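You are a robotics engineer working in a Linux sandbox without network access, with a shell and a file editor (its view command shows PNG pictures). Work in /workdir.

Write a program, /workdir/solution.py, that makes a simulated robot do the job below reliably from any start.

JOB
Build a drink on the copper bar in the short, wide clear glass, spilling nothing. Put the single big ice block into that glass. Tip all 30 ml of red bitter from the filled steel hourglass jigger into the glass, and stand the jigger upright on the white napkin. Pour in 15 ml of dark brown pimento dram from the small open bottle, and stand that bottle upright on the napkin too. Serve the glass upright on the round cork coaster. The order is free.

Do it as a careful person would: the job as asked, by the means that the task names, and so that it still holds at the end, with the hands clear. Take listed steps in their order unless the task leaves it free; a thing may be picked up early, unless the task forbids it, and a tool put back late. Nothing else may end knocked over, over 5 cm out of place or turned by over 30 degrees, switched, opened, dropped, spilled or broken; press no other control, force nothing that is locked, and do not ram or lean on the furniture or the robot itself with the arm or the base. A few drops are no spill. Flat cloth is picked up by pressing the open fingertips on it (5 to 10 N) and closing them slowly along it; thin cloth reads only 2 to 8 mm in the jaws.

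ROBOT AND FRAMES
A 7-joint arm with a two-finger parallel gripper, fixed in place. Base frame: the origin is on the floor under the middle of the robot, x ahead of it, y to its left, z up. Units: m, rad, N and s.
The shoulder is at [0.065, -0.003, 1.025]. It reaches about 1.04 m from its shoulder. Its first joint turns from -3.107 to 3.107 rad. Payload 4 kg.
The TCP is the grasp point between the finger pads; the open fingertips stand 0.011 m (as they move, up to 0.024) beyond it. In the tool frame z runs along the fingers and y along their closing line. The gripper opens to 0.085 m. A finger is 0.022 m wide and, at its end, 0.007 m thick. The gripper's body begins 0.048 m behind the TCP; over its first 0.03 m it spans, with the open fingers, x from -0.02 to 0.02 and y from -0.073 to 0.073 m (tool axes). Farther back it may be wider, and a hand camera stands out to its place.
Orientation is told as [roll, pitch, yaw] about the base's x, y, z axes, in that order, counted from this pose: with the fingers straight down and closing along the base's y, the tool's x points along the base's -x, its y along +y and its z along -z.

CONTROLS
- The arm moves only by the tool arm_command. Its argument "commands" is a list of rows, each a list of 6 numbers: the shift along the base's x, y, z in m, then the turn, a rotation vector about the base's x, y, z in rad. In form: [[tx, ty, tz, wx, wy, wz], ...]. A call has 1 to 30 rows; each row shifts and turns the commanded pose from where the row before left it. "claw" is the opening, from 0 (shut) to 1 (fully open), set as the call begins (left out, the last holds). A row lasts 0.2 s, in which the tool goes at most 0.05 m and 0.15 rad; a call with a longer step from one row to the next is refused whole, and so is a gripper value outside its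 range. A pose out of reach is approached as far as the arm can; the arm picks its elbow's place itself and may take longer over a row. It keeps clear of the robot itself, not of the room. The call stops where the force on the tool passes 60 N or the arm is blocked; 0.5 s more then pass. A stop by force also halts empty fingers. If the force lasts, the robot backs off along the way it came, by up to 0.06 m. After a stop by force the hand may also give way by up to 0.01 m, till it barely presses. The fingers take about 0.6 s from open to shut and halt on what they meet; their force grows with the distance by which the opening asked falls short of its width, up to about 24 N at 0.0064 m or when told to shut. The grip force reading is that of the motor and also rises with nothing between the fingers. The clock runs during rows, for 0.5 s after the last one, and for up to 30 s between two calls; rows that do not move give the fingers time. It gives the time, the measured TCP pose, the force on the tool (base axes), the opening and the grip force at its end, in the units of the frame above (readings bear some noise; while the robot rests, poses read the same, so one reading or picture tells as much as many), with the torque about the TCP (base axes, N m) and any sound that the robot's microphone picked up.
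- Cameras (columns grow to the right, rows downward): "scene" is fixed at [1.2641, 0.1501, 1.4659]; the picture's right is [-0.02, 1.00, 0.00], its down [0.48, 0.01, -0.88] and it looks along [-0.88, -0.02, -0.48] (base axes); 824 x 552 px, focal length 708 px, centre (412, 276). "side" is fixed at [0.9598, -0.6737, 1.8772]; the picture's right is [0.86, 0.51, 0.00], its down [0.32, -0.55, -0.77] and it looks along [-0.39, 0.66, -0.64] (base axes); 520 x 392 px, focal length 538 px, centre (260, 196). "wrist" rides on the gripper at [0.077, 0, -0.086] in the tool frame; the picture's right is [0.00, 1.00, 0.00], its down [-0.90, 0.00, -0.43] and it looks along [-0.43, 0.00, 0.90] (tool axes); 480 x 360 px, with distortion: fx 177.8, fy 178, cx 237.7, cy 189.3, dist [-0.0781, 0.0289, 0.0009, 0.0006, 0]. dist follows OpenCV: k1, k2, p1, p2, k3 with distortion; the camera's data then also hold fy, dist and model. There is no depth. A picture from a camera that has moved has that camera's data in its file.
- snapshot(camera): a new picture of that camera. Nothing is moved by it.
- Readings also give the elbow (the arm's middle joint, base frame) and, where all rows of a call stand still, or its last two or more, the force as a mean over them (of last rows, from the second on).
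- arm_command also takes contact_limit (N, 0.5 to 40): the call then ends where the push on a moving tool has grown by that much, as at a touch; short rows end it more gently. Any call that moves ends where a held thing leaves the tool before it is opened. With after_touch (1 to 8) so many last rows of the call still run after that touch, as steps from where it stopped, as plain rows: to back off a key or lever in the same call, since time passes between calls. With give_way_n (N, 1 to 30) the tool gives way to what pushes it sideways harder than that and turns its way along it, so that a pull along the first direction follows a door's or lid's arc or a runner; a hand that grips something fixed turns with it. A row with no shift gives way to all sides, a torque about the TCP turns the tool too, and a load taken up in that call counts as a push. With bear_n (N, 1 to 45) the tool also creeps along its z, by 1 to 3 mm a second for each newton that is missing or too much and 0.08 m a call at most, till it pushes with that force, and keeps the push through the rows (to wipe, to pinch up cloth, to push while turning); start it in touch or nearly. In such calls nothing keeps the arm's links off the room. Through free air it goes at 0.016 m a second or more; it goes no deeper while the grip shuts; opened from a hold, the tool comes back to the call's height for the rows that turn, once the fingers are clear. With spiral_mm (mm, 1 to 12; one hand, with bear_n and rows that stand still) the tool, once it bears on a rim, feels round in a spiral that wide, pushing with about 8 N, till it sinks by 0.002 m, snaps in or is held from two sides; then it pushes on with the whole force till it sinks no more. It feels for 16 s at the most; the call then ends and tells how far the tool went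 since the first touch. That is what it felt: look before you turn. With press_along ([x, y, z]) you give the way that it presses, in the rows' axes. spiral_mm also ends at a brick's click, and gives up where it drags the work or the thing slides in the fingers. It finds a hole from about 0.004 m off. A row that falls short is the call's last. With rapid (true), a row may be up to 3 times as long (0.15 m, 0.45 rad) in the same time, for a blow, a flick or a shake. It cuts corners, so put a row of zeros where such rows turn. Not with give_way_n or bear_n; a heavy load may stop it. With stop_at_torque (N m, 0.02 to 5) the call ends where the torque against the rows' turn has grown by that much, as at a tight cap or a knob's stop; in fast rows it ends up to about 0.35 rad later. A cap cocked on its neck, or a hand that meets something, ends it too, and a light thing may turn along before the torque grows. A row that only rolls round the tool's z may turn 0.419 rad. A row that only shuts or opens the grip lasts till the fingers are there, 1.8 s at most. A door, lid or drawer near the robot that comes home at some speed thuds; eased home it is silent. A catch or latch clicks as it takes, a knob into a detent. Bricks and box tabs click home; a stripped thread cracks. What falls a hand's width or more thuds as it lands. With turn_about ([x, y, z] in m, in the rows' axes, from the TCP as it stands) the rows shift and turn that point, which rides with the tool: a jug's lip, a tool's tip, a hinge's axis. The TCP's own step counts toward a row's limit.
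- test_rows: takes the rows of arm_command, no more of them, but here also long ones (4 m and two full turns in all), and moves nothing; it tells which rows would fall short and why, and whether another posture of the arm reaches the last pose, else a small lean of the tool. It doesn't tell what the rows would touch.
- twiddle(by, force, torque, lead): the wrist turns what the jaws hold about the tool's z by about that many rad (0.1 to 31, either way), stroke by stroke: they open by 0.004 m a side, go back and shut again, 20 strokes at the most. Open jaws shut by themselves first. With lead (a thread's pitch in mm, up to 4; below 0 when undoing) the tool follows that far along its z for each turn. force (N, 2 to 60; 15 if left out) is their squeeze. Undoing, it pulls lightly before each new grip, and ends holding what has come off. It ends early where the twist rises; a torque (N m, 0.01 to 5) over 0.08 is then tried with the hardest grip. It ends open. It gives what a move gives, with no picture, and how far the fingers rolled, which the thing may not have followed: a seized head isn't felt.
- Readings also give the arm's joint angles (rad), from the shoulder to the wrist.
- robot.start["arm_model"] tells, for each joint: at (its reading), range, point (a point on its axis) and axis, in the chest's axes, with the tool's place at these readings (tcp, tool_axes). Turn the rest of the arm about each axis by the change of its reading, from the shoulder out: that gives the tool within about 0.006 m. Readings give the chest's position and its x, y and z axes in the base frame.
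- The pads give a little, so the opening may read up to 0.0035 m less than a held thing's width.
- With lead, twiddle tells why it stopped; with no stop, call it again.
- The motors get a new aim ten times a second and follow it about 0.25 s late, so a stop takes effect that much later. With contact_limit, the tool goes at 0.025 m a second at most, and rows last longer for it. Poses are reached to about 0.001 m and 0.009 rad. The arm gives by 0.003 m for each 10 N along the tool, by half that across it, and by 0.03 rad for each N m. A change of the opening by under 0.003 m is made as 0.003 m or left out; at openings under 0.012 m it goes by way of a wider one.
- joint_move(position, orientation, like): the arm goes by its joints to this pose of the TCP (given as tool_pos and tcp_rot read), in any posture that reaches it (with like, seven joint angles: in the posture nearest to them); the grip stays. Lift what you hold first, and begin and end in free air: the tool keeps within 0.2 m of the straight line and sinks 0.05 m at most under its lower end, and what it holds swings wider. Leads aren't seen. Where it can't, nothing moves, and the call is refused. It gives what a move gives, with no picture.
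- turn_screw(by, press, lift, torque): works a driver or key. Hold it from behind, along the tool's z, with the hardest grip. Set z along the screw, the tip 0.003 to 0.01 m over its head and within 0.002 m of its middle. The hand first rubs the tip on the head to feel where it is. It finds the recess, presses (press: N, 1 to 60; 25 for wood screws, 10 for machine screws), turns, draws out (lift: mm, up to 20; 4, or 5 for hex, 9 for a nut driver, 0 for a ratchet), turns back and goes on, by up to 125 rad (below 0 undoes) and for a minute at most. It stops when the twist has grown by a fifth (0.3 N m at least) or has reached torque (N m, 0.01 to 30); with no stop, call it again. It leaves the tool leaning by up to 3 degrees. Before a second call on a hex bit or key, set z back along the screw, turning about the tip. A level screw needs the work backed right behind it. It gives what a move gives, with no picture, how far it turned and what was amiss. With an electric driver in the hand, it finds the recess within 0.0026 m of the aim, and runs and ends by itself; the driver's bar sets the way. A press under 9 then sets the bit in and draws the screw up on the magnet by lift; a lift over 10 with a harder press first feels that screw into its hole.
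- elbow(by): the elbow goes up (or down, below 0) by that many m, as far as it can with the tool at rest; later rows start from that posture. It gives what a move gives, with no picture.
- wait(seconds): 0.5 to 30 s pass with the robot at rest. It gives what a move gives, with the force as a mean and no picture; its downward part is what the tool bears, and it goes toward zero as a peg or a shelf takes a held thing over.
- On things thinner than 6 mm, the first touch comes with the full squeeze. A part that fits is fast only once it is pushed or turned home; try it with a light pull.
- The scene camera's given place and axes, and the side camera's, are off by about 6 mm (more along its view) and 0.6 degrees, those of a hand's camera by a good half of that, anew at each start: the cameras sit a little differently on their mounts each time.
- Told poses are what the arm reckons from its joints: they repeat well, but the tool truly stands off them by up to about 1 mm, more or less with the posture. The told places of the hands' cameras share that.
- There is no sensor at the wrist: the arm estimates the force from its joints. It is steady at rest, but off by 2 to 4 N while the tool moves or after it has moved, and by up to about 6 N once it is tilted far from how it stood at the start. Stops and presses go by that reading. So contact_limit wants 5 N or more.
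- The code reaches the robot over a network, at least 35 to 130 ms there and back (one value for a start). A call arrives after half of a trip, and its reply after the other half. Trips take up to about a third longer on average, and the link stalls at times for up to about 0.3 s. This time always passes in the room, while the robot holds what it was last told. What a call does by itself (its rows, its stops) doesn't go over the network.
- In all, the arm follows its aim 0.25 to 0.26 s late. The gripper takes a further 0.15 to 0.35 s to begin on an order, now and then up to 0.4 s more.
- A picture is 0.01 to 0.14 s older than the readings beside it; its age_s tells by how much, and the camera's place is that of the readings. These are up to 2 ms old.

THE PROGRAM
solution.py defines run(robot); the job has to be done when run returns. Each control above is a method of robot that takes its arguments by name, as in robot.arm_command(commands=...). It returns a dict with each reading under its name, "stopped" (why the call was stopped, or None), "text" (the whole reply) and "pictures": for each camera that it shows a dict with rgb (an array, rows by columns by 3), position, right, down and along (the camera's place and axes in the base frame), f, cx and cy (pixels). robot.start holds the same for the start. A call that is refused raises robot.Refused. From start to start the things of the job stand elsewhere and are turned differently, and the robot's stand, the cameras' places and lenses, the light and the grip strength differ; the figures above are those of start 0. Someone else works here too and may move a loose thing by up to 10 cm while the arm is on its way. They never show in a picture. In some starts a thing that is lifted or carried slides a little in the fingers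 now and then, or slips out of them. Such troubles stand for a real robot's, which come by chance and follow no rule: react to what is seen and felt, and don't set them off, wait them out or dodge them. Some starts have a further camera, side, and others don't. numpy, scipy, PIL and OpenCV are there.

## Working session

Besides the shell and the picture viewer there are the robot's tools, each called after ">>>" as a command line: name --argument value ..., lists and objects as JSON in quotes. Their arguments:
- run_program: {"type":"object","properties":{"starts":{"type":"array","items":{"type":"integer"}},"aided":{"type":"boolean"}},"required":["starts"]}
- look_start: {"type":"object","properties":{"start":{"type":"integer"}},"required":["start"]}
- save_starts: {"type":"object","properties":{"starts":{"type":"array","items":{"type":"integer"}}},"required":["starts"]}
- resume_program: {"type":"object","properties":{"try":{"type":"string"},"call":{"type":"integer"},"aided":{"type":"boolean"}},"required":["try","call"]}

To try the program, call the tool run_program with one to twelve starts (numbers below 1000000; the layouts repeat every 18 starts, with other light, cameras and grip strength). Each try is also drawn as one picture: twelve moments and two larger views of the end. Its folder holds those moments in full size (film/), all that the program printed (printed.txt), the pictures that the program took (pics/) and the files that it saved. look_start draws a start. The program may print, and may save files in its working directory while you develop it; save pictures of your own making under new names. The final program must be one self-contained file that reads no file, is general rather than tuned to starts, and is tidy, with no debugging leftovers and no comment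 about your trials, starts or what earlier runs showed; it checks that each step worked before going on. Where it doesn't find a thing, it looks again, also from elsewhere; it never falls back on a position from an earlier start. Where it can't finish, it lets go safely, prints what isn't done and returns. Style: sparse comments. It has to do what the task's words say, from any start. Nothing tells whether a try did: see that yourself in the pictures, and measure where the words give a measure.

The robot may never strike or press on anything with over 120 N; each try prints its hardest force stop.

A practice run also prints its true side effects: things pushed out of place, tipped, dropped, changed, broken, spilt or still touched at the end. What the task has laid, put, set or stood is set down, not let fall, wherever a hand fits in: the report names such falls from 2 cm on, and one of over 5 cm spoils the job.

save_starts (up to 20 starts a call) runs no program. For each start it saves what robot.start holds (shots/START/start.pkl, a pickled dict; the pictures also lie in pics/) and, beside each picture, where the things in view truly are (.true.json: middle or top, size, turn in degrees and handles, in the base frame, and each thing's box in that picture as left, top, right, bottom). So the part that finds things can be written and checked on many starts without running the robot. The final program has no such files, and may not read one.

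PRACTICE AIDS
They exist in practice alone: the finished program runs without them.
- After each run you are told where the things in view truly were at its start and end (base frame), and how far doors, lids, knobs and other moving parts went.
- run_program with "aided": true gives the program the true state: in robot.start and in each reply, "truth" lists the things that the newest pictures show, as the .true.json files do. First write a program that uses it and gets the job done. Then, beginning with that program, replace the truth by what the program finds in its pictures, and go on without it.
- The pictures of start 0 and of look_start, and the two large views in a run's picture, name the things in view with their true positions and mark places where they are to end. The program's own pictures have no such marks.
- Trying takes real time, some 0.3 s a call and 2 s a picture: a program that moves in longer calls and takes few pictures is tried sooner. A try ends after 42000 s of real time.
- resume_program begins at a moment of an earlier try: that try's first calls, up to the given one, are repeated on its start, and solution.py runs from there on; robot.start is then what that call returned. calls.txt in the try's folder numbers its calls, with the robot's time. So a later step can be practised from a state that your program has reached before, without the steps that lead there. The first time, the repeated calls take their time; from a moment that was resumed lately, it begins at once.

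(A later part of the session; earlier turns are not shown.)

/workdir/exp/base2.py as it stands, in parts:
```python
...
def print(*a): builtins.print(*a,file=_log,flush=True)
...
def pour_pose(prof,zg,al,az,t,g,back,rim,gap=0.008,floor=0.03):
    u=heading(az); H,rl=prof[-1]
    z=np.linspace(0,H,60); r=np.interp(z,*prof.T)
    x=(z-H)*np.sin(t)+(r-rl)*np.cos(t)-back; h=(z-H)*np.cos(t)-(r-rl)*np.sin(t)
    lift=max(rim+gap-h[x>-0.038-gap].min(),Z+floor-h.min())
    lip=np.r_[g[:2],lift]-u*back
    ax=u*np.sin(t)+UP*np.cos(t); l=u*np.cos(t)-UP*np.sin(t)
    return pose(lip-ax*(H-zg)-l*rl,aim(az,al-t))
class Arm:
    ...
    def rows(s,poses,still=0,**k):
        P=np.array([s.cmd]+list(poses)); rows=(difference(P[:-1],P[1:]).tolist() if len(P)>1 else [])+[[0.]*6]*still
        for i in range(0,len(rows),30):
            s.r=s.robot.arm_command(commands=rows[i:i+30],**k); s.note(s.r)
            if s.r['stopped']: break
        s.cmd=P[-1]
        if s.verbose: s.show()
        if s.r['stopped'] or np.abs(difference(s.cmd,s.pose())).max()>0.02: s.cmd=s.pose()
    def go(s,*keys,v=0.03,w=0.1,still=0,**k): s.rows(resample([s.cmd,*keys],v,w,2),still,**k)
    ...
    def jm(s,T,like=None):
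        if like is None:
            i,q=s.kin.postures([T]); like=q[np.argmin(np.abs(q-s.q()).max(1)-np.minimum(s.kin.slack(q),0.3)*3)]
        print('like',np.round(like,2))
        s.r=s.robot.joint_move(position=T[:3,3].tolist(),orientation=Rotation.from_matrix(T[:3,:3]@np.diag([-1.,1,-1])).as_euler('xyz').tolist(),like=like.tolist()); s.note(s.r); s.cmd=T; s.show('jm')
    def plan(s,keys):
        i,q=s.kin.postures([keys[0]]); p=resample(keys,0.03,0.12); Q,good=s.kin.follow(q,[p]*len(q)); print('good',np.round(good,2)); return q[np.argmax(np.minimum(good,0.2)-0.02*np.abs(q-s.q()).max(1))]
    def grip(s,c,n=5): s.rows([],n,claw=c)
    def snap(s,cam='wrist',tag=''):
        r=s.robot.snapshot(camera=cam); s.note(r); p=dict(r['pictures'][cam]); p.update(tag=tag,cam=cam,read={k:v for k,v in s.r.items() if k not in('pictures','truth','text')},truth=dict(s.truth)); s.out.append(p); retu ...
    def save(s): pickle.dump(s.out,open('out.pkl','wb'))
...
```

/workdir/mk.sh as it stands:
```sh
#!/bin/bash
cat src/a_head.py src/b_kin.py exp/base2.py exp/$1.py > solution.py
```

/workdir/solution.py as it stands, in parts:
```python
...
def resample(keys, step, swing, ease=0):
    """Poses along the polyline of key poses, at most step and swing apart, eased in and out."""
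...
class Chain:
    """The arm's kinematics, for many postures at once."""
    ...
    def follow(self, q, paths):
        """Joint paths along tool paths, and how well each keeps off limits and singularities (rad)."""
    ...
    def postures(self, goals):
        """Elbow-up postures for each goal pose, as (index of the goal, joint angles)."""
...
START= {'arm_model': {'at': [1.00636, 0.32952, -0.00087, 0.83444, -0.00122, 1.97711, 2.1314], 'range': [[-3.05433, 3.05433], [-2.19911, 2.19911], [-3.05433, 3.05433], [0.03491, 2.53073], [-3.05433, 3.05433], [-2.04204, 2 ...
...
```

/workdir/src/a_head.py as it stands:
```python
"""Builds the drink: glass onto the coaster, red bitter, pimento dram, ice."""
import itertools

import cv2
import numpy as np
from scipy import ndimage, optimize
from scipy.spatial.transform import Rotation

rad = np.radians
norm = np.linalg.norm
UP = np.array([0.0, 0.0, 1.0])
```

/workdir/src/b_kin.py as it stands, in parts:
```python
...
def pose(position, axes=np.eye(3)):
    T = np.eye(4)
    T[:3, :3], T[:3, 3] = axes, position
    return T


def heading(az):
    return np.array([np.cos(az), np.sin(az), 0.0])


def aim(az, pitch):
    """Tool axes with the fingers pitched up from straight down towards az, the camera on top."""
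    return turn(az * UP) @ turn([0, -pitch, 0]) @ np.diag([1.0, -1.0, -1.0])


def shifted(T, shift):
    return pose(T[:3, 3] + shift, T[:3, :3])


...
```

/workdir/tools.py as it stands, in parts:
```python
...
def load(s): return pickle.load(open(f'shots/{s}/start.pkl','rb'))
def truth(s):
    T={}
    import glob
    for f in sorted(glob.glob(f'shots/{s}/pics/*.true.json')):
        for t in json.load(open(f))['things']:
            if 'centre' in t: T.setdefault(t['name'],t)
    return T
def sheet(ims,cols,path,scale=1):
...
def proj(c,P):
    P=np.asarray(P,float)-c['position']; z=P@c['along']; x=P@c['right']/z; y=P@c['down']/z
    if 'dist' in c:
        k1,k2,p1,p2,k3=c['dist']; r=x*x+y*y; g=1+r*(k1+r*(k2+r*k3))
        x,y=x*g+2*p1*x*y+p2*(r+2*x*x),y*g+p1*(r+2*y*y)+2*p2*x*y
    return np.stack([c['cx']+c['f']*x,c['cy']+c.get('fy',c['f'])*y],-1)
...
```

View /workdir/start0/pics/000_scene.png

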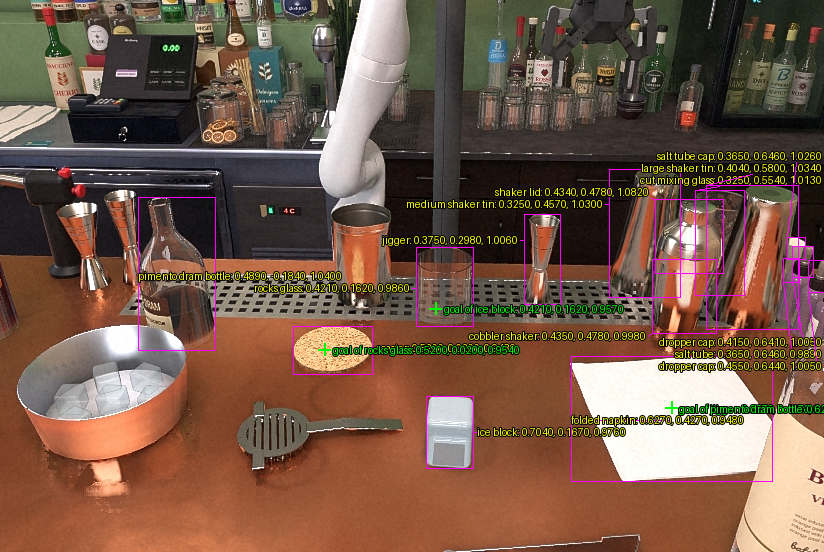

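```bash
cd /workdir; cat exp/e7.py; cat exp/e8.py; ls runs/012_start0 runs/011_start0; cat runs/011_start0/log.txt | cut -c1-260 | tail -30; cat runs/012_start0/log.txt | cut -c1-260 | tail -30
```

```text
def run(robot):
    a=Arm(robot); a.snap('scene'); a.verbose=False
    g=a.T('rocks glass'); al=rad(70); zg=0.082; az=rad(-75)
    def rep(tag):
        t=a.truth['pimento dram bottle']; T=a.pose(); print(tag,a.r['t'],np.round(T[:3,:3].T@(a.T('pimento dram bottle')-T[:3,3])*1e3,1),t['tilt'],np.round(np.degrees(al-np.arctan2(T[:3,2]@heading(az),-T[2,2])),2),a.r['width'],a.r.get('mean force',a.r['force']),a.r['stopped'])
        if a.r['stopped']: a.save(); raise SystemExit
    P=lambda t:pour_pose(BOT,zg,al,az,rad(t),g,0.0,Z+0.089,floor=0.02)
    over=pose(np.r_[P(20)[:2,3],Z+zg+0.12],aim(az,al))
    a.go(over,P(20),v=0.02,w=0.06); rep(20)
    a.go(*[P(t) for t in np.arange(22,61,2)],w=0.04); a.snap('scene',60);a.snap('wrist',60); rep(60)
    a.go(*[P(t) for t in np.arange(61,73,1)],w=0.02); a.snap('scene',72);a.snap('wrist',72); rep(72)
    for t in np.arange(73,83,1):
        a.rows([P(t-0.5),P(t)],2); a.snap('scene',t);a.snap('wrist',t); rep(t)
    a.save()
import time
def run(robot):
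    a=Arm(robot); a.verbose=False; t0=time.time()
    a.snap('wrist',82)
    g=np.array([0.526,0.033,0.993]); al=rad(70); zg=0.082; az=rad(-75)
    def rep(tag):
        t=a.truth['pimento dram bottle']; T=a.pose(); print(tag,a.r['t'],round(time.time()-t0,1),t['tilt'],np.round(np.degrees(al-np.arctan2(T[:3,2]@heading(az),-T[2,2])),2),a.r['width'],a.r['stopped'])
    P=lambda t:shifted(pour_pose(BOT,zg,al,az,rad(t),g,0.0,Z+0.089,floor=0.02),[0,0,0])
    a.cmd=P(82)
    for t in np.arange(83,91,1):
        a.rows([P(t-0.5),P(t)],1); rep(t); a.snap('scene',t);a.snap('wrist',t); rep(t)
    a.rows([P(88),P(84),P(80)],5); a.snap('scene',80);a.snap('wrist',80); rep(80)
    a.save()
runs/011_start0:
calls.txt
film
film.png
log.txt
out.pkl
pics
printed.txt
solution.py

runs/012_start0:
calls.txt
film
film.png
log.txt
out.pkl
pics
printed.txt
solution.py
20 129.1 [12.3 -0.4 -2. ] 19 19.81 0.0796 [1.1, 2.5, -5.4] None
60 133.7 [11.  -0.5 -3.7] 54 60.03 0.0796 [-1.1, 0.6, -3.0] None
72 137.1 [10.4 -0.3 -3.8] 65 71.89 0.0796 [1.1, -0.4, -6.1] None
73 138.7 [10.9 -0.5 -3.6] 66 72.81 0.0796 [0.97, 0.43, -7.8] None
74 140.3 [11.  -0.  -3.6] 68 74.01 0.0796 [1.35, 1.29, -7.39] None
75 141.9 [11.1  0.3 -3.1] 68 74.87 0.0796 [1.05, 1.28, -5.62] None
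76 143.7 [11.3 -0.1 -3.4] 69 75.73 0.0796 [-0.07, 1.44, -6.55] None
77 145.3 [10.6  0.1 -3.7] 71 76.99 0.0796 [0.58, 1.55, -5.08] None
78 146.9 [10.3  0.5 -2.9] 71 77.68 0.0796 [-0.23, 1.9, -6.88] None
79 148.5 [10.8 -0.3 -3.8] 72 78.71 0.0796 [-0.84, 1.01, -7.22] None
80 150.1 [10.5 -0.3 -4. ] 73 79.68 0.0796 [-1.2, 0.07, -7.74] None
81 151.7 [11.1 -0.1 -3. ] 74 80.6 0.0796 [-1.25, 0.8, -7.52] None
82 153.3 [11.3  0.6 -4.1] 75 81.8 0.0796 [0.43, 1.75, -7.05] None
83 154.8 2.7 54 82.72 0.078 None
83 154.8 5.2 54 82.72 0.078 None
84 156.2 6.9 55 83.69 0.078 None
84 156.2 9.5 55 83.69 0.078 None
85 157.6 11.1 56 84.67 0.078 None
85 157.6 13.6 56 84.67 0.078 None
86 159.0 15.5 57 85.7 0.078 None
86 159.0 17.8 57 85.7 0.078 None
87 160.4 19.7 58 86.67 0.078 None
87 160.4 22.9 58 86.67 0.078 None
88 161.8 25.0 59 87.7 0.078 None
88 161.8 27.8 59 87.7 0.078 None
89 163.2 30.0 60 88.68 0.078 None
89 163.2 32.8 60 88.68 0.078 None
90 164.6 34.6 61 89.6 0.078 None
90 164.6 37.3 61 89.6 0.078 None
80 167.0 43.0 51 79.91 0.078 None
```

```bash
cd /workdir; cat exp/e6.py; cat exp/e5.py; tail -5 runs/010_start0/calls.txt | cut -c1-200; cat runs/010_start0/log.txt | cut -c1-250; python -c "
from tools import *
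T=truth(0)
for k,t in T.items(): print(k,t['centre'],t.get('size'))
" | head -70
```

```text
def run(robot):
    a=Arm(robot); a.verbose=False; a.snap()
    def rep(tag):
        t=a.truth['pimento dram bottle']; T=a.pose(); print(tag,a.r['t'],np.round(T[:3,:3].T@(a.T('pimento dram bottle')-T[:3,3])*1e3,1),t['foot_top_z'],t['tilt'],a.r['width'],a.r['gripper_force'],a.r.get('mean force',a.r['force']),a.r['stopped'])
    rep('grip')
    for k in range(11):
        a.by([0,0,0.01],still=2); rep(k)
        if a.r['stopped']: return
    for k in range(3):
        a.rows([],25); rep('hold')
    for k in range(2):
        a.by([0,0,-0.1]); rep('down'); a.by([0,0,0.1]); rep('up')
        if a.r['stopped']: return
def run(robot):
    a=Arm(robot); print(list(robot.start))
    a.snap('scene'); 
    g=a.T('rocks glass'); b=a.T('pimento dram bottle')
    al=rad(70); R=aim(rad(-95),al); zg=0.082; G=pose(np.r_[b[:2],Z+zg]-heading(rad(-95))*0.002,R); pre=shifted(G,-R[:,2]*0.05); top=shifted(pre,[0,0,0.13])
    az=rad(-75)
    P=lambda t:pour_pose(BOT,zg,al,az,rad(t),g,0.008,Z+0.089,floor=0.02)
    up=shifted(G,[0,0,0.11])
    over=pose(np.r_[P(20)[:2,3],Z+zg+0.11],aim(az,al))
    q=a.plan([top,pre,G,up,over]+[P(t) for t in (20,40,60,80,90)])
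    a.jm(top,q); a.go(pre,still=1); a.snap(); a.go(G,v=0.006,still=2); print(a.truth['pimento dram bottle']); a.snap(); a.grip(0); print(a.truth['pimento dram bottle'])
    a.go(up,v=0.02); a.snap(); print(a.truth['pimento dram bottle'])
    a.go(over,P(20),v=0.02,w=0.06)
    a.go(*[P(t) for t in np.arange(22,61,2)],w=0.04); a.snap('scene',60);a.snap('wrist',60); print(a.truth['pimento dram bottle'])
    a.go(*[P(t) for t in np.arange(61,71,1)],w=0.02); a.snap('scene',70);a.snap('wrist',70); print(a.truth['pimento dram bottle'])
    for t in np.arange(71,79,1):
        a.rows([P(t-0.5),P(t)],2); a.snap('scene',t);a.snap('wrist',t); print(t,a.truth['pimento dram bottle'])
    a.save()
72 140.8 s arm_command
73 142.6 s arm_command
74 144.3 s arm_command
75 146.1 s arm_command
76 147.9 s arm_command
grip 106.3 [12.1 -0.7 -2.6] [0.945, 1.135] 0 0.0796 23.6 [-0.84, 1.14, 6.49] None
0 108.0 [12.  -1.4 -2.7] [0.953, 1.145] 0 0.0796 23.7 [1.71, -0.05, -6.04] None
1 109.6 [12.1 -0.8 -2.6] [0.963, 1.155] 0 0.0796 24.1 [0.03, 1.0, -8.08] None
2 111.2 [12.6 -0.8 -1.9] [0.973, 1.164] 0 0.0796 23.4 [0.49, 1.42, -6.34] None
3 112.8 [12.4 -0.8 -2.7] [0.983, 1.174] 0 0.0796 24.0 [1.22, 1.28, -4.73] None
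4 114.4 [12.3 -1.1 -2. ] [0.994, 1.185] 0 0.0796 23.8 [2.44, -0.6, -5.34] None
5 116.0 [12.  -1.  -1.9] [1.004, 1.195] 0 0.0796 23.7 [1.28, 0.33, -6.61] None
6 117.6 [12.4 -0.7 -2.7] [1.013, 1.205] 0 0.0796 23.8 [1.64, -0.06, -5.39] None
7 119.2 [12.1 -1.1 -2.5] [1.024, 1.215] 0 0.0796 24.3 [1.93, 1.41, -5.87] None
8 120.8 [12.5 -1.4 -2.3] [1.033, 1.225] 0 0.0796 23.4 [1.38, 1.16, -6.22] None
9 122.4 [12.3 -0.9 -2.1] [1.044, 1.235] 0 0.0796 24.3 [1.4, 0.14, -6.06] None
10 124.0 [12.2 -0.8 -2.8] [1.053, 1.245] 0 0.0796 24.1 [2.44, 0.02, -5.39] None
hold 129.6 [12.3 -0.8 -2.8] [1.053, 1.245] 0 0.0796 23.3 [2.45, 0.07, -5.44] None
hold 135.2 [12.3 -0.8 -2.8] [1.053, 1.245] 0 0.0796 23.7 [2.47, 0.06, -5.42] None
hold 140.8 [12.3 -0.8 -2.8] [1.053, 1.245] 0 0.0796 24.0 [2.47, 0.04, -5.39] None
down 142.6 [12.1 -1.1 -3. ] [0.953, 1.145] 0 0.0796 24.0 [0.7, 0.3, -1.6] None
up 144.3 [12.2 -0.9 -2. ] [1.054, 1.245] 0 0.0796 24.2 [2.6, 1.2, -6.9] None
down 146.1 [12.1 -1.3 -2.4] [0.953, 1.145] 0 0.0796 23.9 [1.1, 0.6, -2.8] None
up 147.9 [12.2 -1.2 -2.1] [1.054, 1.245] 0 0.0796 23.6 [0.7, 0.1, -5.7] None
ice block [0.704, 0.167, 0.976] [0.046, 0.046, 0.062]
jigger [0.375, 0.298, 1.006] [0.041, 0.04, 0.123]
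rocks glass [0.421, 0.162, 0.986] [0.077, 0.075, 0.083]
folded napkin [0.627, 0.427, 0.948] [0.2, 0.2, 0.006]
pimento dram bottle [0.489, -0.184, 1.04] [0.082, 0.082, 0.19]
coaster [0.52, 0.02, 0.948] [0.1, 0.1, 0.006]
medium shaker tin [0.325, 0.457, 1.03] [0.088, 0.086, 0.17]
shaker lid [0.434, 0.478, 1.082] [0.082, 0.082, 0.077]
cobbler shaker [0.435, 0.478, 0.998] [0.077, 0.075, 0.106]
cut mixing glass [0.325, 0.554, 1.013] [0.074, 0.072, 0.135]
large shaker tin [0.404, 0.58, 1.034] [0.092, 0.09, 0.178]
salt tube cap [0.365, 0.646, 1.026] [0.029, 0.029, 0.02]
dropper cap [0.415, 0.641, 1.005] [0.022, 0.022, 0.097]
salt tube [0.365, 0.646, 0.989] [0.024, 0.024, 0.088]
```

```bash
cd /workdir; cat > exp/e9.py <<'E'
def run(robot):
    a=Arm(robot); a.snap('scene')
    g=a.T('rocks glass'); b=a.T('pimento dram bottle')
    al=rad(80); R=aim(rad(-100),al); zg=0.068; G=pose(np.r_[b[:2],Z+zg]-heading(rad(-100))*0.002,R); pre=shifted(G,-R[:,2]*0.056); top=shifted(pre,[0,0,0.15])
    az=rad(-75)
    def rep(tag):
        t=a.truth['pimento dram bottle']; T=a.pose(); print(tag,a.r['t'],np.round(T[:3,:3].T@(a.T('pimento dram bottle')-T[:3,3])*1e3,1),t['tilt'],np.round(np.degrees(al-np.arctan2(T[:3,2]@heading(az),-T[2,2])),2),a.r['width'],a.r.get('mean force',a.r['force']),a.r['stopped'])
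        if a.r['stopped']: a.save(); raise SystemExit
    P=lambda t:pour_pose(BOT,zg,al,az,rad(t),g,0.005,Z+0.089,gap=0.006,floor=0.015)
    up=shifted(G,[0,0,0.11])
    over=pose(np.r_[P(20)[:2,3],Z+zg+0.11],aim(az,al))
    q=a.plan([top,pre,G,up,over]+[P(t) for t in (20,40,60,80,90)])
    a.jm(top,q); a.go(pre,still=1); a.snap(); a.go(G,v=0.006,still=2); a.snap(); a.grip(0); rep('grip'); a.verbose=False
    a.go(up,v=0.02); a.snap(); rep('up')
    a.go(over,P(20),v=0.02,w=0.06); rep(20)
    a.go(*[P(t) for t in np.arange(22,61,2)],w=0.04); a.snap('scene',60);a.snap('wrist',60); rep(60)
    a.go(*[P(t) for t in np.arange(61,73,1)],w=0.02); a.snap('scene',72);a.snap('wrist',72); rep(72)
    for t in np.arange(73,83,1):
        a.rows([P(t)],2); a.snap('scene',t);a.snap('wrist',t); rep(t)
    a.save()
E
./mk.sh e9; python -c "
from tools import *
import glob,json
for f in glob.glob('shots/0/pics/*.true.json'):
    for t in json.load(open(f))['things']:
        if 'centre' in t and -0.4<t['centre'][1]<0.2: print(t['name'],t['centre'],t['size'])
" | sort -u
```

```text
coaster [0.52, 0.02, 0.948] [0.1, 0.1, 0.006]
ice block [0.704, 0.167, 0.976] [0.046, 0.046, 0.062]
pimento dram bottle [0.489, -0.184, 1.04] [0.082, 0.082, 0.19]
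rocks glass [0.421, 0.162, 0.986] [0.077, 0.075, 0.083]
```

>>> resume_program --try "008_start0" --call 50 --aided true

```text
start 0: the program ran to its end; ended at 134 s after 46 calls; force stops 1, the hardest at 83 N; side effects: none; picture: runs/013_start0/film.png
truly, at the start (base frame, m): ice block middle [0.704, 0.167, 0.976], turned -93.0 degrees; rocks glass top [0.421, 0.162, 0.957], turned 90.0 degrees; jigger middle [0.375, 0.298, 1.006], turned 153.0 degrees; rocks glass middle [0.421, 0.162, 0.986], turned 90.0 degrees; folded napkin middle [0.627, 0.427, 0.948], turned -83.0 degrees; pimento dram bottle middle [0.489, -0.184, 1.04], turned 33.0 degrees; coaster middle [0.52, 0.02, 0.948], turned 166.0 degrees; medium shaker tin middle [0.325, 0.457, 1.03], turned 90.0 degrees; shaker lid middle [0.434, 0.478, 1.082], turned 90.0 degrees; cobbler shaker middle [0.435, 0.478, 0.998], turned 90.0 degrees; cut mixing glass middle [0.325, 0.554, 1.013], turned 90.0 degrees; large shaker tin middle [0.404, 0.58, 1.034], turned 90.0 degrees; salt tube cap middle [0.365, 0.646, 1.026], turned 90.0 degrees; dropper cap middle [0.415, 0.641, 1.005], turned 90.0 degrees; salt tube middle [0.365, 0.646, 0.989], turned 90.0 degrees; dropper cap middle [0.455, 0.644, 1.005], turned 110.0 degrees
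truly, at the end (base frame, m): ice block middle [0.704, 0.167, 0.976], turned -93.0 degrees; rocks glass top [0.524, 0.032, 0.963], turned 91.0 degrees; jigger middle [0.643, 0.378, 1.013], turned -158.0 degrees; rocks glass middle [0.524, 0.032, 0.993], turned 91.0 degrees; folded napkin middle [0.627, 0.427, 0.948], turned -83.0 degrees; pimento dram bottle middle [0.488, -0.218, 1.04], turned 27.0 degrees; coaster middle [0.523, 0.031, 0.948], turned 166.0 degrees; mixing tin middle [0.378, 0.046, 1.009], turned 90.0 degrees; cocktail strainer middle [0.68, 0.029, 0.952], turned 102.0 degrees; shaker lid middle [0.434, 0.478, 1.082], turned 90.0 degrees; cobbler shaker middle [0.435, 0.478, 0.998], turned 90.0 degrees; medium shaker tin middle [0.325, 0.457, 1.03], turned 90.0 degrees; ice cube middle [0.65, -0.163, 0.962], turned 87.0 degrees; ice cube middle [0.609, -0.186, 0.962], turned 158.0 degrees; ice tongs middle [0.84, 0.246, 0.957], turned 90.0 degrees; ice cube middle [0.691, -0.186, 0.962], turned 28.0 degrees
```

```bash
cd /workdir; cut -c1-330 runs/013_start0/log.txt | head -40
```

```text
good [ 0.3   0.45  0.4   0.13 -0.14 -0.37 -0.27]
like [ 0.74  0.68  0.7   1.45  0.9   1.64 -1.98]
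jm t 98.6 [ 0.499 -0.128  1.173] err [ 0.2 -0.3 -0.  -1.6  1.1 -0.2] F [1.8, 0.4, 1.9] w 0.0852 0.0 q [ 0.74  0.68  0.7   1.45  0.9   1.64 -1.98] []
 t 100.8 [ 0.499 -0.132  1.044] err [  0.3  -4.8  21.3 164.7 -53.5   9.5] F [-1.9, -3.9, 54.1] w 0.0852 0.0 q [ 0.68  0.75  0.63  1.59  0.75  1.42 -2.18] []
 t 102.2 [ 0.499 -0.138  1.041] err [  9.8  44.2  27.6 223.5 -56.6   8.1] F [0.6, 0.3, 2.8] w 0.0852 0.0 q [ 0.66  0.72  0.62  1.6   0.73  1.39 -2.15] ['stops so far: 1, the hardest at 83 N', 'stopped in row 4: the force on the tool passed its limit at 83 N (the readings are from after the stop); the commanded pose is now the me
 t 105.3 [ 0.499 -0.139  1.043] err [ -0.2  -1.    2.2 -64.3   5.9  -2.6] F [0.93, 1.71, 2.33] w 0.0 19.6 q [ 0.68  0.76  0.64  1.6   0.75  1.4  -2.18] ['stops so far: 1, the hardest at 83 N']
grip 105.3 [18.8 -4.  61.7] 0 11.21 0.0 [0.93, 1.71, 2.33] None
up 107.3 [-75.   -5.2  51.5] 0 1.19 0.0 [2.7, 2.1, -0.4] None
20 112.2 [ 72.5  95.4 280.3] 0 20.13 0.0 [1.2, 2.3, 2.7] None
60 116.8 [320.9  95.3 105.5] 0 59.89 0.0 [1.2, 0.8, 1.9] None
72 120.2 [343.8  95.7  36.4] 0 71.81 0.0 [0.0, -0.2, 0.0] None
73 121.6 [344.3  96.1  32. ] 0 72.78 0.0 [0.53, 0.45, -0.23] None
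74 123.0 [344.7  96.6  25.5] 0 74.1 0.0 [0.1, 1.13, 0.07] None
75 124.4 [345.5  96.3  21.6] 0 74.96 0.0 [-1.32, 2.12, 0.13] None
76 125.8 [346.8  95.6  17.3] 0 76.1 0.0 [0.54, 1.81, 0.19] None
77 127.2 [346.8  95.5  11.8] 0 77.08 0.0 [0.97, 1.72, -0.25] None
78 128.6 [347.5  95.6   8.8] 0 77.88 0.0 [1.53, 1.2, 0.46] None
79 130.0 [347.6  95.6   4.8] 0 78.68 0.0 [0.61, -0.09, -0.17] None
80 131.4 [348.   95.9   0.3] 0 79.83 0.0 [0.44, 0.83, 1.39] None
81 132.8 [347.9  95.7  -5.3] 0 80.8 0.0 [-0.26, -0.14, 0.09] None
82 134.2 [347.8  96.   -9.4] 0 81.89 0.0 [-0.73, 0.6, 1.37] None
```

View /workdir/runs/013_start0/film.png

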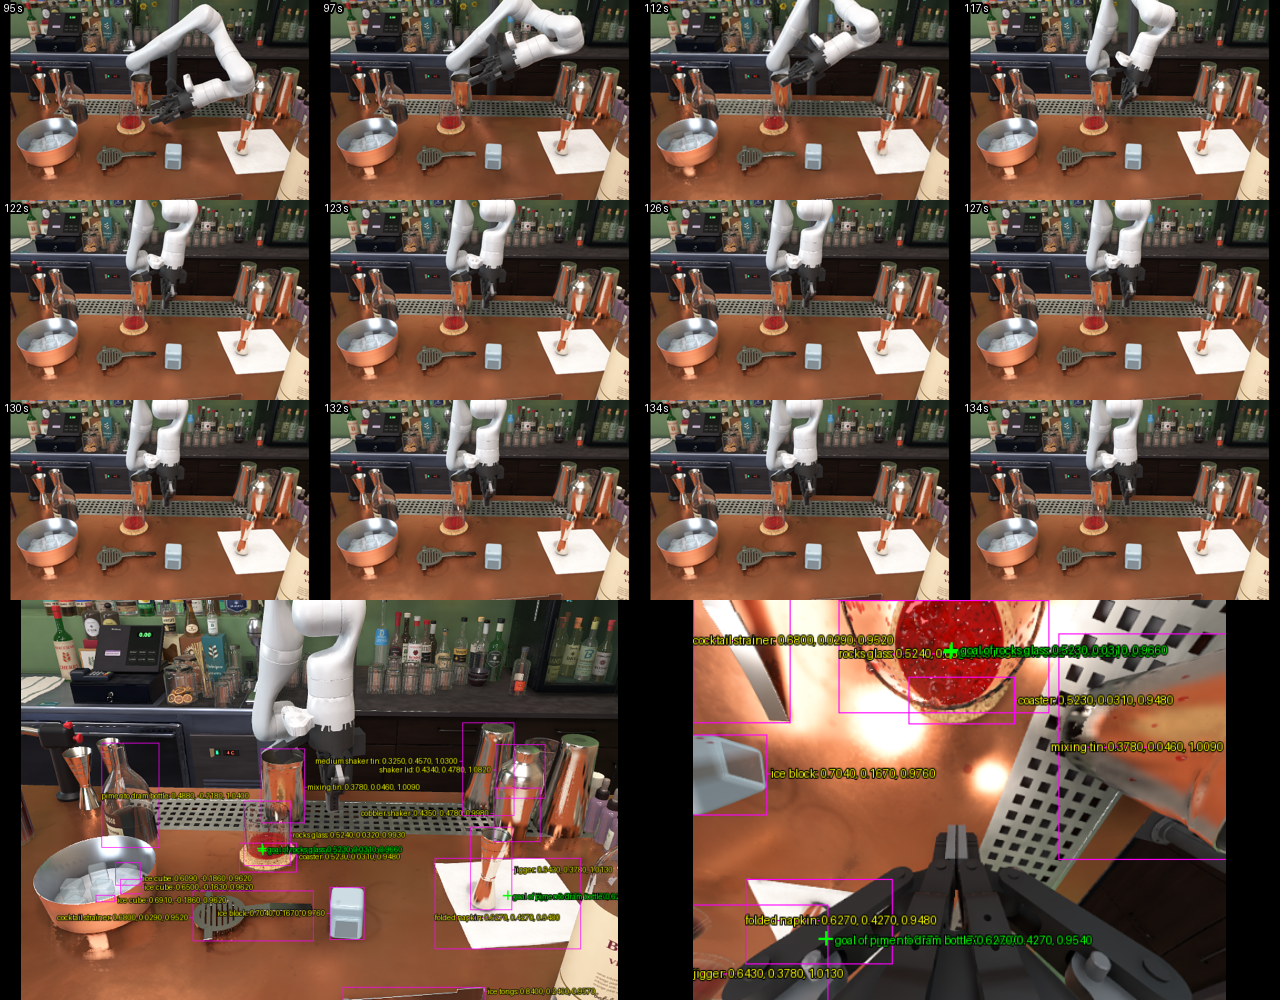

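```bash
cd /workdir; cat > exp/e9.py <<'E'
def run(robot):
    a=Arm(robot); a.snap('scene')
    g=a.T('rocks glass'); b=a.T('pimento dram bottle')
    al=rad(70); ga=rad(10); R=aim(ga,al); zg=0.068; G=pose(np.r_[b[:2],Z+zg]-heading(ga)*0.004,R); pre=shifted(G,-R[:,2]*0.056); top=shifted(pre,[0,0,0.15])
    az=rad(75)
    def rep(tag):
        t=a.truth['pimento dram bottle']; T=a.pose(); print(tag,a.r['t'],np.round(T[:3,:3].T@(a.T('pimento dram bottle')-T[:3,3])*1e3,1),t['tilt'],np.round(np.degrees(al-np.arctan2(T[:3,2]@heading(az),-T[2,2])),2),a.r['width'],a.r.get('mean force',a.r['force']),a.r['stopped'])
        if a.r['stopped']: a.save(); raise SystemExit
    P=lambda t:pour_pose(BOT,zg,al,az,rad(t),g,0.009,Z+0.089,gap=0.006,floor=0.015)
    up=shifted(G,[0,0,0.11])
    over=pose(np.r_[P(20)[:2,3],Z+zg+0.11],aim(az,al))
    q=a.plan([top,pre,G,up,over]+[P(t) for t in (20,40,60,80,90)])
    a.jm(top,q); a.go(pre,still=1,contact_limit=10); rep('pre'); a.snap(); a.go(G,v=0.006,still=2); a.snap(); rep('at'); a.grip(0); rep('grip'); a.verbose=False
    a.go(up,v=0.02); a.snap(); rep('up')
    a.go(over,P(20),v=0.02,w=0.06); rep(20)
    a.go(*[P(t) for t in np.arange(22,61,2)],w=0.04); a.snap('scene',60);a.snap('wrist',60); rep(60)
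    a.go(*[P(t) for t in np.arange(61,73,1)],w=0.02); a.snap('scene',72);a.snap('wrist',72); rep(72)
    for t in np.arange(73,83,1):
        a.rows([P(t)],2); a.snap('scene',t);a.snap('wrist',t); rep(t)
    a.save()
E
./mk.sh e9; cat > /tmp/chk.py <<'E'
import sys; sys.path.insert(0,'/workdir')
import os; os.chdir('/tmp')
from solution import *
import builtins
k=Chain(START); g=np.array([.524,.032,.993]); b=np.array([.489,-.184,1.04])
for gad in (0,10,20):
  for azd in (75,60,-75):
    al=rad(70); ga=rad(gad); R=aim(ga,al); zg=0.068; G=pose(np.r_[b[:2],Z+zg]-heading(ga)*0.004,R); pre=shifted(G,-R[:,2]*0.056); top=shifted(pre,[0,0,0.15]); az=rad(azd)
    P=lambda t:pour_pose(BOT,zg,al,az,rad(t),g,0.009,Z+0.089,gap=0.006,floor=0.015)
    up=shifted(G,[0,0,0.11]); over=pose(np.r_[P(20)[:2,3],Z+zg+0.11],aim(az,al))
    keys=[top,pre,G,up,over]+[P(t) for t in (20,40,60,80,90)]
    i,q=k.postures([keys[0]]); p=resample(keys,0.03,0.12); Q,good=k.follow(q,[p]*len(q)); builtins.print(gad,azd,np.round(good,2))
E
python /tmp/chk.py
```

```text
0 75 [-0.05 -0.07 -0.02 -1.   -0.03 -0.42 -0.06 -0.59 -0.12 -0.59]
0 60 [-0.05 -0.06 -0.02 -1.   -0.03 -0.41 -0.06 -0.56 -0.17 -0.56]
0 -75 [-3.84 -0.49 -0.81 -2.77 -0.97 -1.   -1.   -0.02 -1.   -0.02]
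10 75 [ 0.13  0.1   0.15  0.04  0.14 -0.46 -0.17 -0.6  -0.29 -0.59]
10 60 [ 0.12  0.1   0.15  0.1   0.14 -0.44 -0.21 -0.56 -0.31 -0.56]
10 -75 [-1.11 -1.   -1.   -2.66 -0.85 -1.   -1.    0.06 -1.    0.06]
20 75 [ 0.3   0.27  0.32  0.25  0.31 -0.46 -0.23 -0.59 -0.33 -0.58]
20 60 [ 0.3   0.27  0.32  0.29  0.31 -0.45 -0.26 -0.56 -0.34 -0.55]
20 -75 [-1.   -2.64 -1.   -1.2  -0.8  -1.   -1.   -1.   -1.    0.06]
```

>>> resume_program --try "008_start0" --call 50 --aided true

```text
start 0: the program ran to its end; ended at 152 s after 46 calls; force stops 0; side effects: pimento tipped; pimento is still touched; picture: runs/014_start0/film.png
truly, at the start (base frame, m): ice block middle [0.704, 0.167, 0.976], turned -93.0 degrees; rocks glass top [0.421, 0.162, 0.957], turned 90.0 degrees; jigger middle [0.375, 0.298, 1.006], turned 153.0 degrees; rocks glass middle [0.421, 0.162, 0.986], turned 90.0 degrees; folded napkin middle [0.627, 0.427, 0.948], turned -83.0 degrees; pimento dram bottle middle [0.489, -0.184, 1.04], turned 33.0 degrees; coaster middle [0.52, 0.02, 0.948], turned 166.0 degrees; medium shaker tin middle [0.325, 0.457, 1.03], turned 90.0 degrees; shaker lid middle [0.434, 0.478, 1.082], turned 90.0 degrees; cobbler shaker middle [0.435, 0.478, 0.998], turned 90.0 degrees; cut mixing glass middle [0.325, 0.554, 1.013], turned 90.0 degrees; large shaker tin middle [0.404, 0.58, 1.034], turned 90.0 degrees; salt tube cap middle [0.365, 0.646, 1.026], turned 90.0 degrees; dropper cap middle [0.415, 0.641, 1.005], turned 90.0 degrees; salt tube middle [0.365, 0.646, 0.989], turned 90.0 degrees; dropper cap middle [0.455, 0.644, 1.005], turned 110.0 degrees
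truly, at the end (base frame, m): ice block middle [0.704, 0.167, 0.976], turned -93.0 degrees; rocks glass top [0.521, 0.02, 0.963], turned 90.0 degrees; jigger middle [0.643, 0.378, 1.013], turned -158.0 degrees; rocks glass middle [0.521, 0.02, 0.992], turned 90.0 degrees; folded napkin middle [0.627, 0.427, 0.948], turned -83.0 degrees; pimento dram bottle middle [0.494, -0.085, 1.04], turned 142.0 degrees; coaster middle [0.52, 0.02, 0.948], turned 166.0 degrees; ice cube middle [0.609, -0.186, 0.962], turned 158.0 degrees; ice cube middle [0.65, -0.163, 0.962], turned 87.0 degrees; ice cube middle [0.609, -0.233, 0.962], turned -153.0 degrees; mixing tin middle [0.378, 0.046, 1.009], turned 90.0 degrees; ice tub middle [0.65, -0.21, 0.976], turned 90.0 degrees; ice cube middle [0.65, -0.21, 0.962], turned 89.0 degrees; ice cube middle [0.691, -0.186, 0.962], turned 28.0 degrees; ice cube middle [0.65, -0.257, 0.962], turned -85.0 degrees; cocktail strainer middle [0.68, 0.029, 0.952], turned 102.0 degrees
truly, parts that move: torch gas knob turns from 0 (shut) to 90 (open) degrees: 0 at the start, 0 to 0 on the way, 0 at the end; torch igniter slides from 0 (shut) to 4 (open) mm: -0 at the start, -0 to -0 on the way, -0 at the end
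```

```bash
cd /workdir; cut -c1-250 runs/014_start0/log.txt | head -40; cat > /tmp/v.py <<'E'
import sys; sys.path.insert(0,'/workdir')
from tools import *
O=pickle.load(open(sys.argv[1]+'/out.pkl','rb'))
S=[o for o in O if o['cam']=='scene']; W=[o for o in O if o['cam']=='wrist']
g=np.array(S[-1]['truth']['rocks glass']['centre'])
ims=[]
for o in S[int(sys.argv[2]):]:
    u,v=proj(o,g).astype(int); im=cv2.resize(o['rgb'][v-75:v+55,u-110:u+50],None,fx=2,fy=2,interpolation=cv2.INTER_CUBIC).copy(); cv2.putText(im,str(o['tag']),(5,20),0,0.6,(0,255,0),2); ims.append(im)
sheet(ims,4,'/workdir/v/a.png')
ims=[]
for o in W[-12:]:
    im=o['rgb'].copy(); cv2.putText(im,str(o['tag']),(5,20),0,0.6,(0,255,0),2); ims.append(im)
sheet(ims,4,'/workdir/v/b.png',0.75)
E
python /tmp/v.py runs/014_start0 1
```

```text
good [ 0.13  0.1   0.15  0.01  0.14 -0.46 -0.17 -0.6  -0.29 -0.59]
like [-2.02 -0.02 -0.76  2.11 -1.34  1.29  2.04]
jm t 108.6 [ 0.433 -0.194  1.182] err [-0.3  0.2 -0.1  2.4  4.2 -2.5] F [1.9, 0.7, 2.1] w 0.0852 0.0 q [-1.86 -0.02 -0.6   2.11 -1.34  1.28  2.03] []
 t 115.4 [ 0.434 -0.193  1.032] err [ 0.3  0.6  0.1  4.2 -2.6  0.4] F [2.7, 0.0, 1.4] w 0.0852 0.0 q [-1.77  0.41 -0.67  2.39 -1.56  0.92  2.7 ] []
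pre 115.4 [26.3  0.6 50.3] 0 20.34 0.0852 [2.7, 0.0, 1.4] None
 t 118.9 [ 0.485 -0.184  1.013] err [-0.2  0.2  0.2  3.2 -0.7 -0.5] F [-0.18, -1.26, 1.49] w 0.0852 0.0 q [-1.57  0.51 -0.7   2.37 -1.81  0.8   2.86] []
at 118.9 [26.6  0.1 -5.3] 0 20.58 0.0852 [-0.18, -1.26, 1.49] None
 t 121.0 [ 0.485 -0.185  1.013] err [-0.2  0.1  0.3  3.2 -0.7  3.5] F [-0.68, -1.33, 1.33] w 0.08 23.8 q [-1.57  0.51 -0.7   2.37 -1.81  0.8   2.85] []
grip 121.0 [26.5  0.1 -5.2] 0 20.34 0.08 [-0.68, -1.33, 1.33] None
up 123.2 [26.4 -1.  -5.1] 0 20.39 0.08 [1.7, -0.5, -7.2] None
20 129.3 [22.8  0.3 -4.7] 20 19.98 0.0788 [0.7, -0.3, -6.9] None
60 133.9 [23.   0.5 -4.4] 60 59.97 0.0788 [-0.5, 1.3, -4.4] None
72 137.3 [23.3  1.3 -4.1] 72 72.01 0.0788 [1.4, 0.0, -5.7] None
73 138.7 [23.9  1.1 -4.7] 73 72.92 0.0788 [1.38, 0.79, -6.89] None
74 140.1 [22.9  0.5 -4.6] 74 73.9 0.0788 [1.32, 0.87, -7.08] None
75 141.5 [23.   0.5 -4.9] 75 74.93 0.0788 [0.33, -0.09, -5.26] None
76 142.9 [23.5  1.2 -4.7] 76 75.9 0.0788 [-0.29, 0.53, -4.77] None
77 144.3 [23.2  1.2 -4.9] 77 76.82 0.0788 [-0.2, 0.75, -5.27] None
78 145.7 [23.8  0.8 -4.5] 78 77.91 0.0788 [1.01, 0.28, -4.49] None
79 147.1 [23.5  0.6 -4.9] 79 78.88 0.0788 [0.53, 0.4, -4.59] None
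80 148.5 [23.4  1.  -4.8] 80 80.03 0.0788 [-0.43, 0.79, -5.92] None
81 149.9 [23.3  1.  -5. ] 81 81.0 0.0788 [-1.04, -0.25, -7.0] None
82 151.3 [23.2  1.  -5.2] 82 81.8 0.0788 [0.51, 0.11, -6.24] None
```

View /workdir/v/a.png

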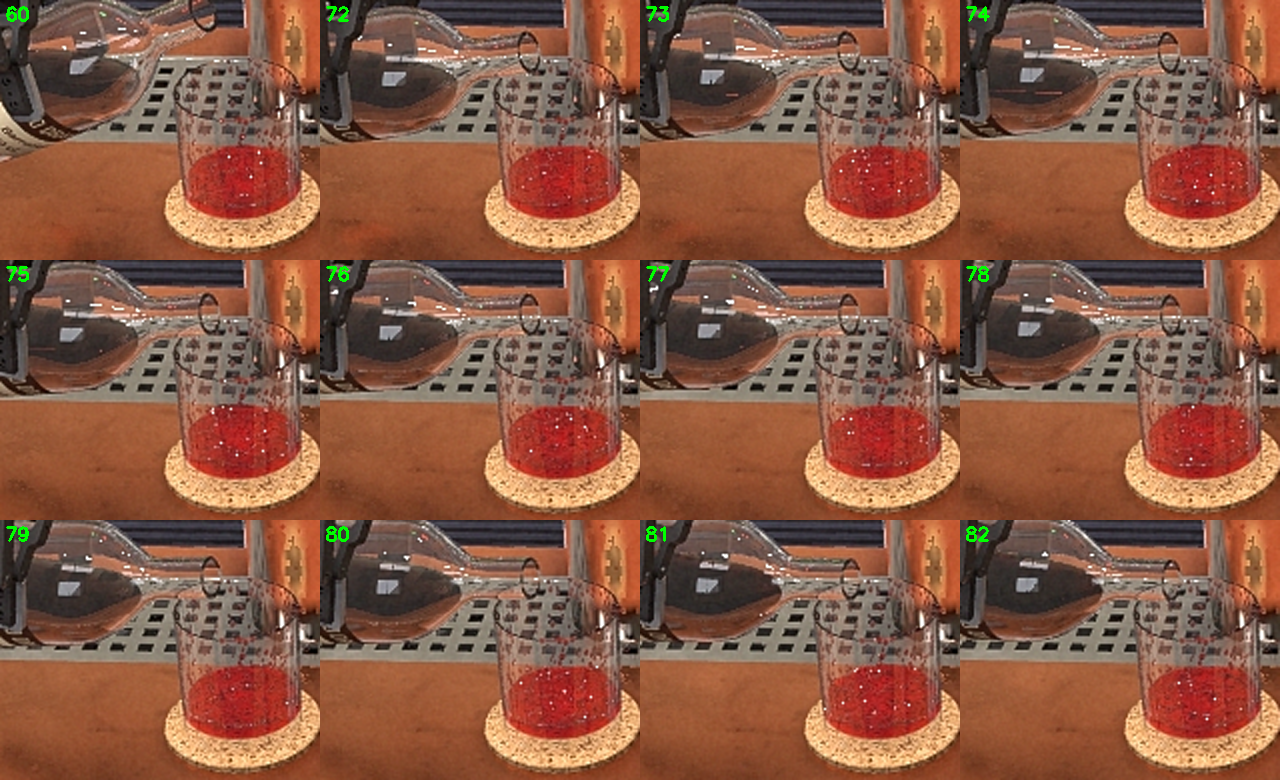

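View /workdir/v/b.png

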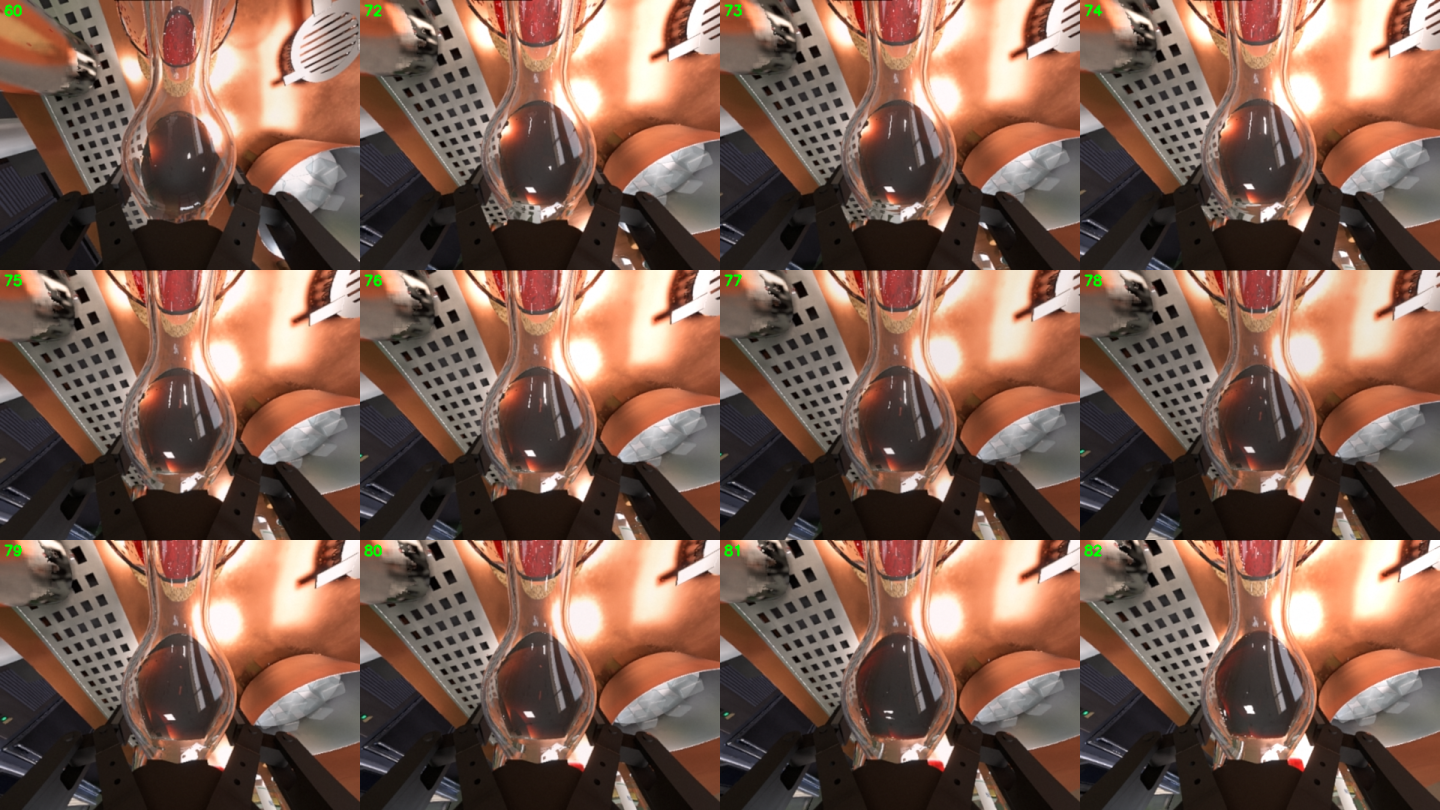

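```bash
cd /workdir; tail -3 runs/014_start0/calls.txt; cat > exp/e10.py <<'E'
import time
def run(robot):
    a=Arm(robot); a.verbose=False; t0=time.time()
    a.snap('scene',82)
    g=np.array([0.521,0.02,0.993]); al=rad(70); zg=0.068; az=rad(75)
    def rep(tag):
        t=a.truth['pimento dram bottle']; T=a.pose(); print(tag,a.r['t'],round(time.time()-t0,1),t['tilt'],np.round(np.degrees(al-np.arctan2(T[:3,2]@heading(az),-T[2,2])),2),a.r['width'],a.r['stopped'])
    P=lambda t:pour_pose(BOT,zg,al,az,rad(t),g,0.009,Z+0.089,gap=0.006,floor=0.015)
    a.cmd=P(82)
    for t in np.arange(83,91,1):
        a.rows([P(t)],2); rep(t); a.snap('scene',t);a.snap('wrist',t); rep(t)
    a.save()
E
./mk.sh e10
```

```text
94 151.3 s arm_command
95 151.4 s snapshot
96 151.5 s snapshot
```

>>> resume_program --try "014_start0" --call 96 --aided true

```text
start 0: the program ran to its end; ended at 163 s after 25 calls; force stops 0; side effects: pimento tipped; pimento is still touched; picture: runs/015_start0/film.png
truly, at the start (base frame, m): ice block middle [0.704, 0.167, 0.976], turned -93.0 degrees; rocks glass top [0.421, 0.162, 0.957], turned 90.0 degrees; jigger middle [0.375, 0.298, 1.006], turned 153.0 degrees; rocks glass middle [0.421, 0.162, 0.986], turned 90.0 degrees; folded napkin middle [0.627, 0.427, 0.948], turned -83.0 degrees; pimento dram bottle middle [0.489, -0.184, 1.04], turned 33.0 degrees; coaster middle [0.52, 0.02, 0.948], turned 166.0 degrees; medium shaker tin middle [0.325, 0.457, 1.03], turned 90.0 degrees; shaker lid middle [0.434, 0.478, 1.082], turned 90.0 degrees; cobbler shaker middle [0.435, 0.478, 0.998], turned 90.0 degrees; cut mixing glass middle [0.325, 0.554, 1.013], turned 90.0 degrees; large shaker tin middle [0.404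, 0.58, 1.034], turned 90.0 degrees; salt tube cap middle [0.365, 0.646, 1.026], turned 90.0 degrees; dropper cap middle [0.415, 0.641, 1.005], turned 90.0 degrees; salt tube middle [0.365, 0.646, 0.989], turned 90.0 degrees; dropper cap middle [0.455, 0.644, 1.005], turned 110.0 degrees
truly, at the end (base frame, m): ice block middle [0.704, 0.167, 0.976], turned -93.0 degrees; rocks glass top [0.521, 0.02, 0.963], turned 90.0 degrees; jigger middle [0.643, 0.378, 1.013], turned -158.0 degrees; rocks glass middle [0.521, 0.02, 0.992], turned 90.0 degrees; folded napkin middle [0.627, 0.427, 0.948], turned -83.0 degrees; pimento dram bottle middle [0.494, -0.084, 1.05], turned 165.0 degrees; coaster middle [0.52, 0.02, 0.948], turned 166.0 degrees; ice cube middle [0.609, -0.186, 0.962], turned 158.0 degrees; ice cube middle [0.65, -0.163, 0.962], turned 87.0 degrees; mixing tin middle [0.378, 0.046, 1.009], turned 90.0 degrees; ice cube middle [0.609, -0.233, 0.962], turned -153.0 degrees; ice tub middle [0.65, -0.21, 0.976], turned 90.0 degrees; ice cube middle [0.65, -0.21, 0.962], turned 89.0 degrees; ice cube middle [0.691, -0.186, 0.962], turned 28.0 degrees; ice cube middle [0.65, -0.257, 0.962], turned -85.0 degrees; cocktail strainer middle [0.68, 0.029, 0.952], turned 102.0 degrees
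truly, parts that move: torch gas knob turns from 0 (shut) to 90 (open) degrees: 0 at the start, 0 to 0 on the way, 0 at the end; torch igniter slides from 0 (shut) to 4 (open) mm: -0 at the start, -0 to -0 on the way, -0 at the end
```

```bash
cd /workdir; cut -c1-250 runs/015_start0/log.txt | head -40; python /tmp/v.py runs/015_start0 0
```

```text
83 152.8 82.9 83 83.12 0.0792 None
83 152.8 98.6 83 83.12 0.0792 None
84 154.3 178.4 84 84.09 0.0792 None
84 154.3 196.3 84 84.09 0.0792 None
85 155.7 278.2 85 85.01 0.0792 None
85 155.7 295.8 85 85.01 0.0792 None
86 157.1 379.1 86 85.99 0.0792 None
86 157.1 396.3 86 85.99 0.0792 None
87 158.5 475.6 87 86.79 0.0792 None
87 158.5 492.1 87 86.79 0.0792 None
88 159.9 577.5 88 87.99 0.0792 None
88 159.9 595.2 88 87.99 0.0792 None
89 161.3 684.7 89 88.91 0.0792 None
89 161.3 703.4 89 88.91 0.0792 None
90 162.7 794.3 90 89.88 0.0792 None
90 162.7 813.0 90 89.88 0.0792 None
```

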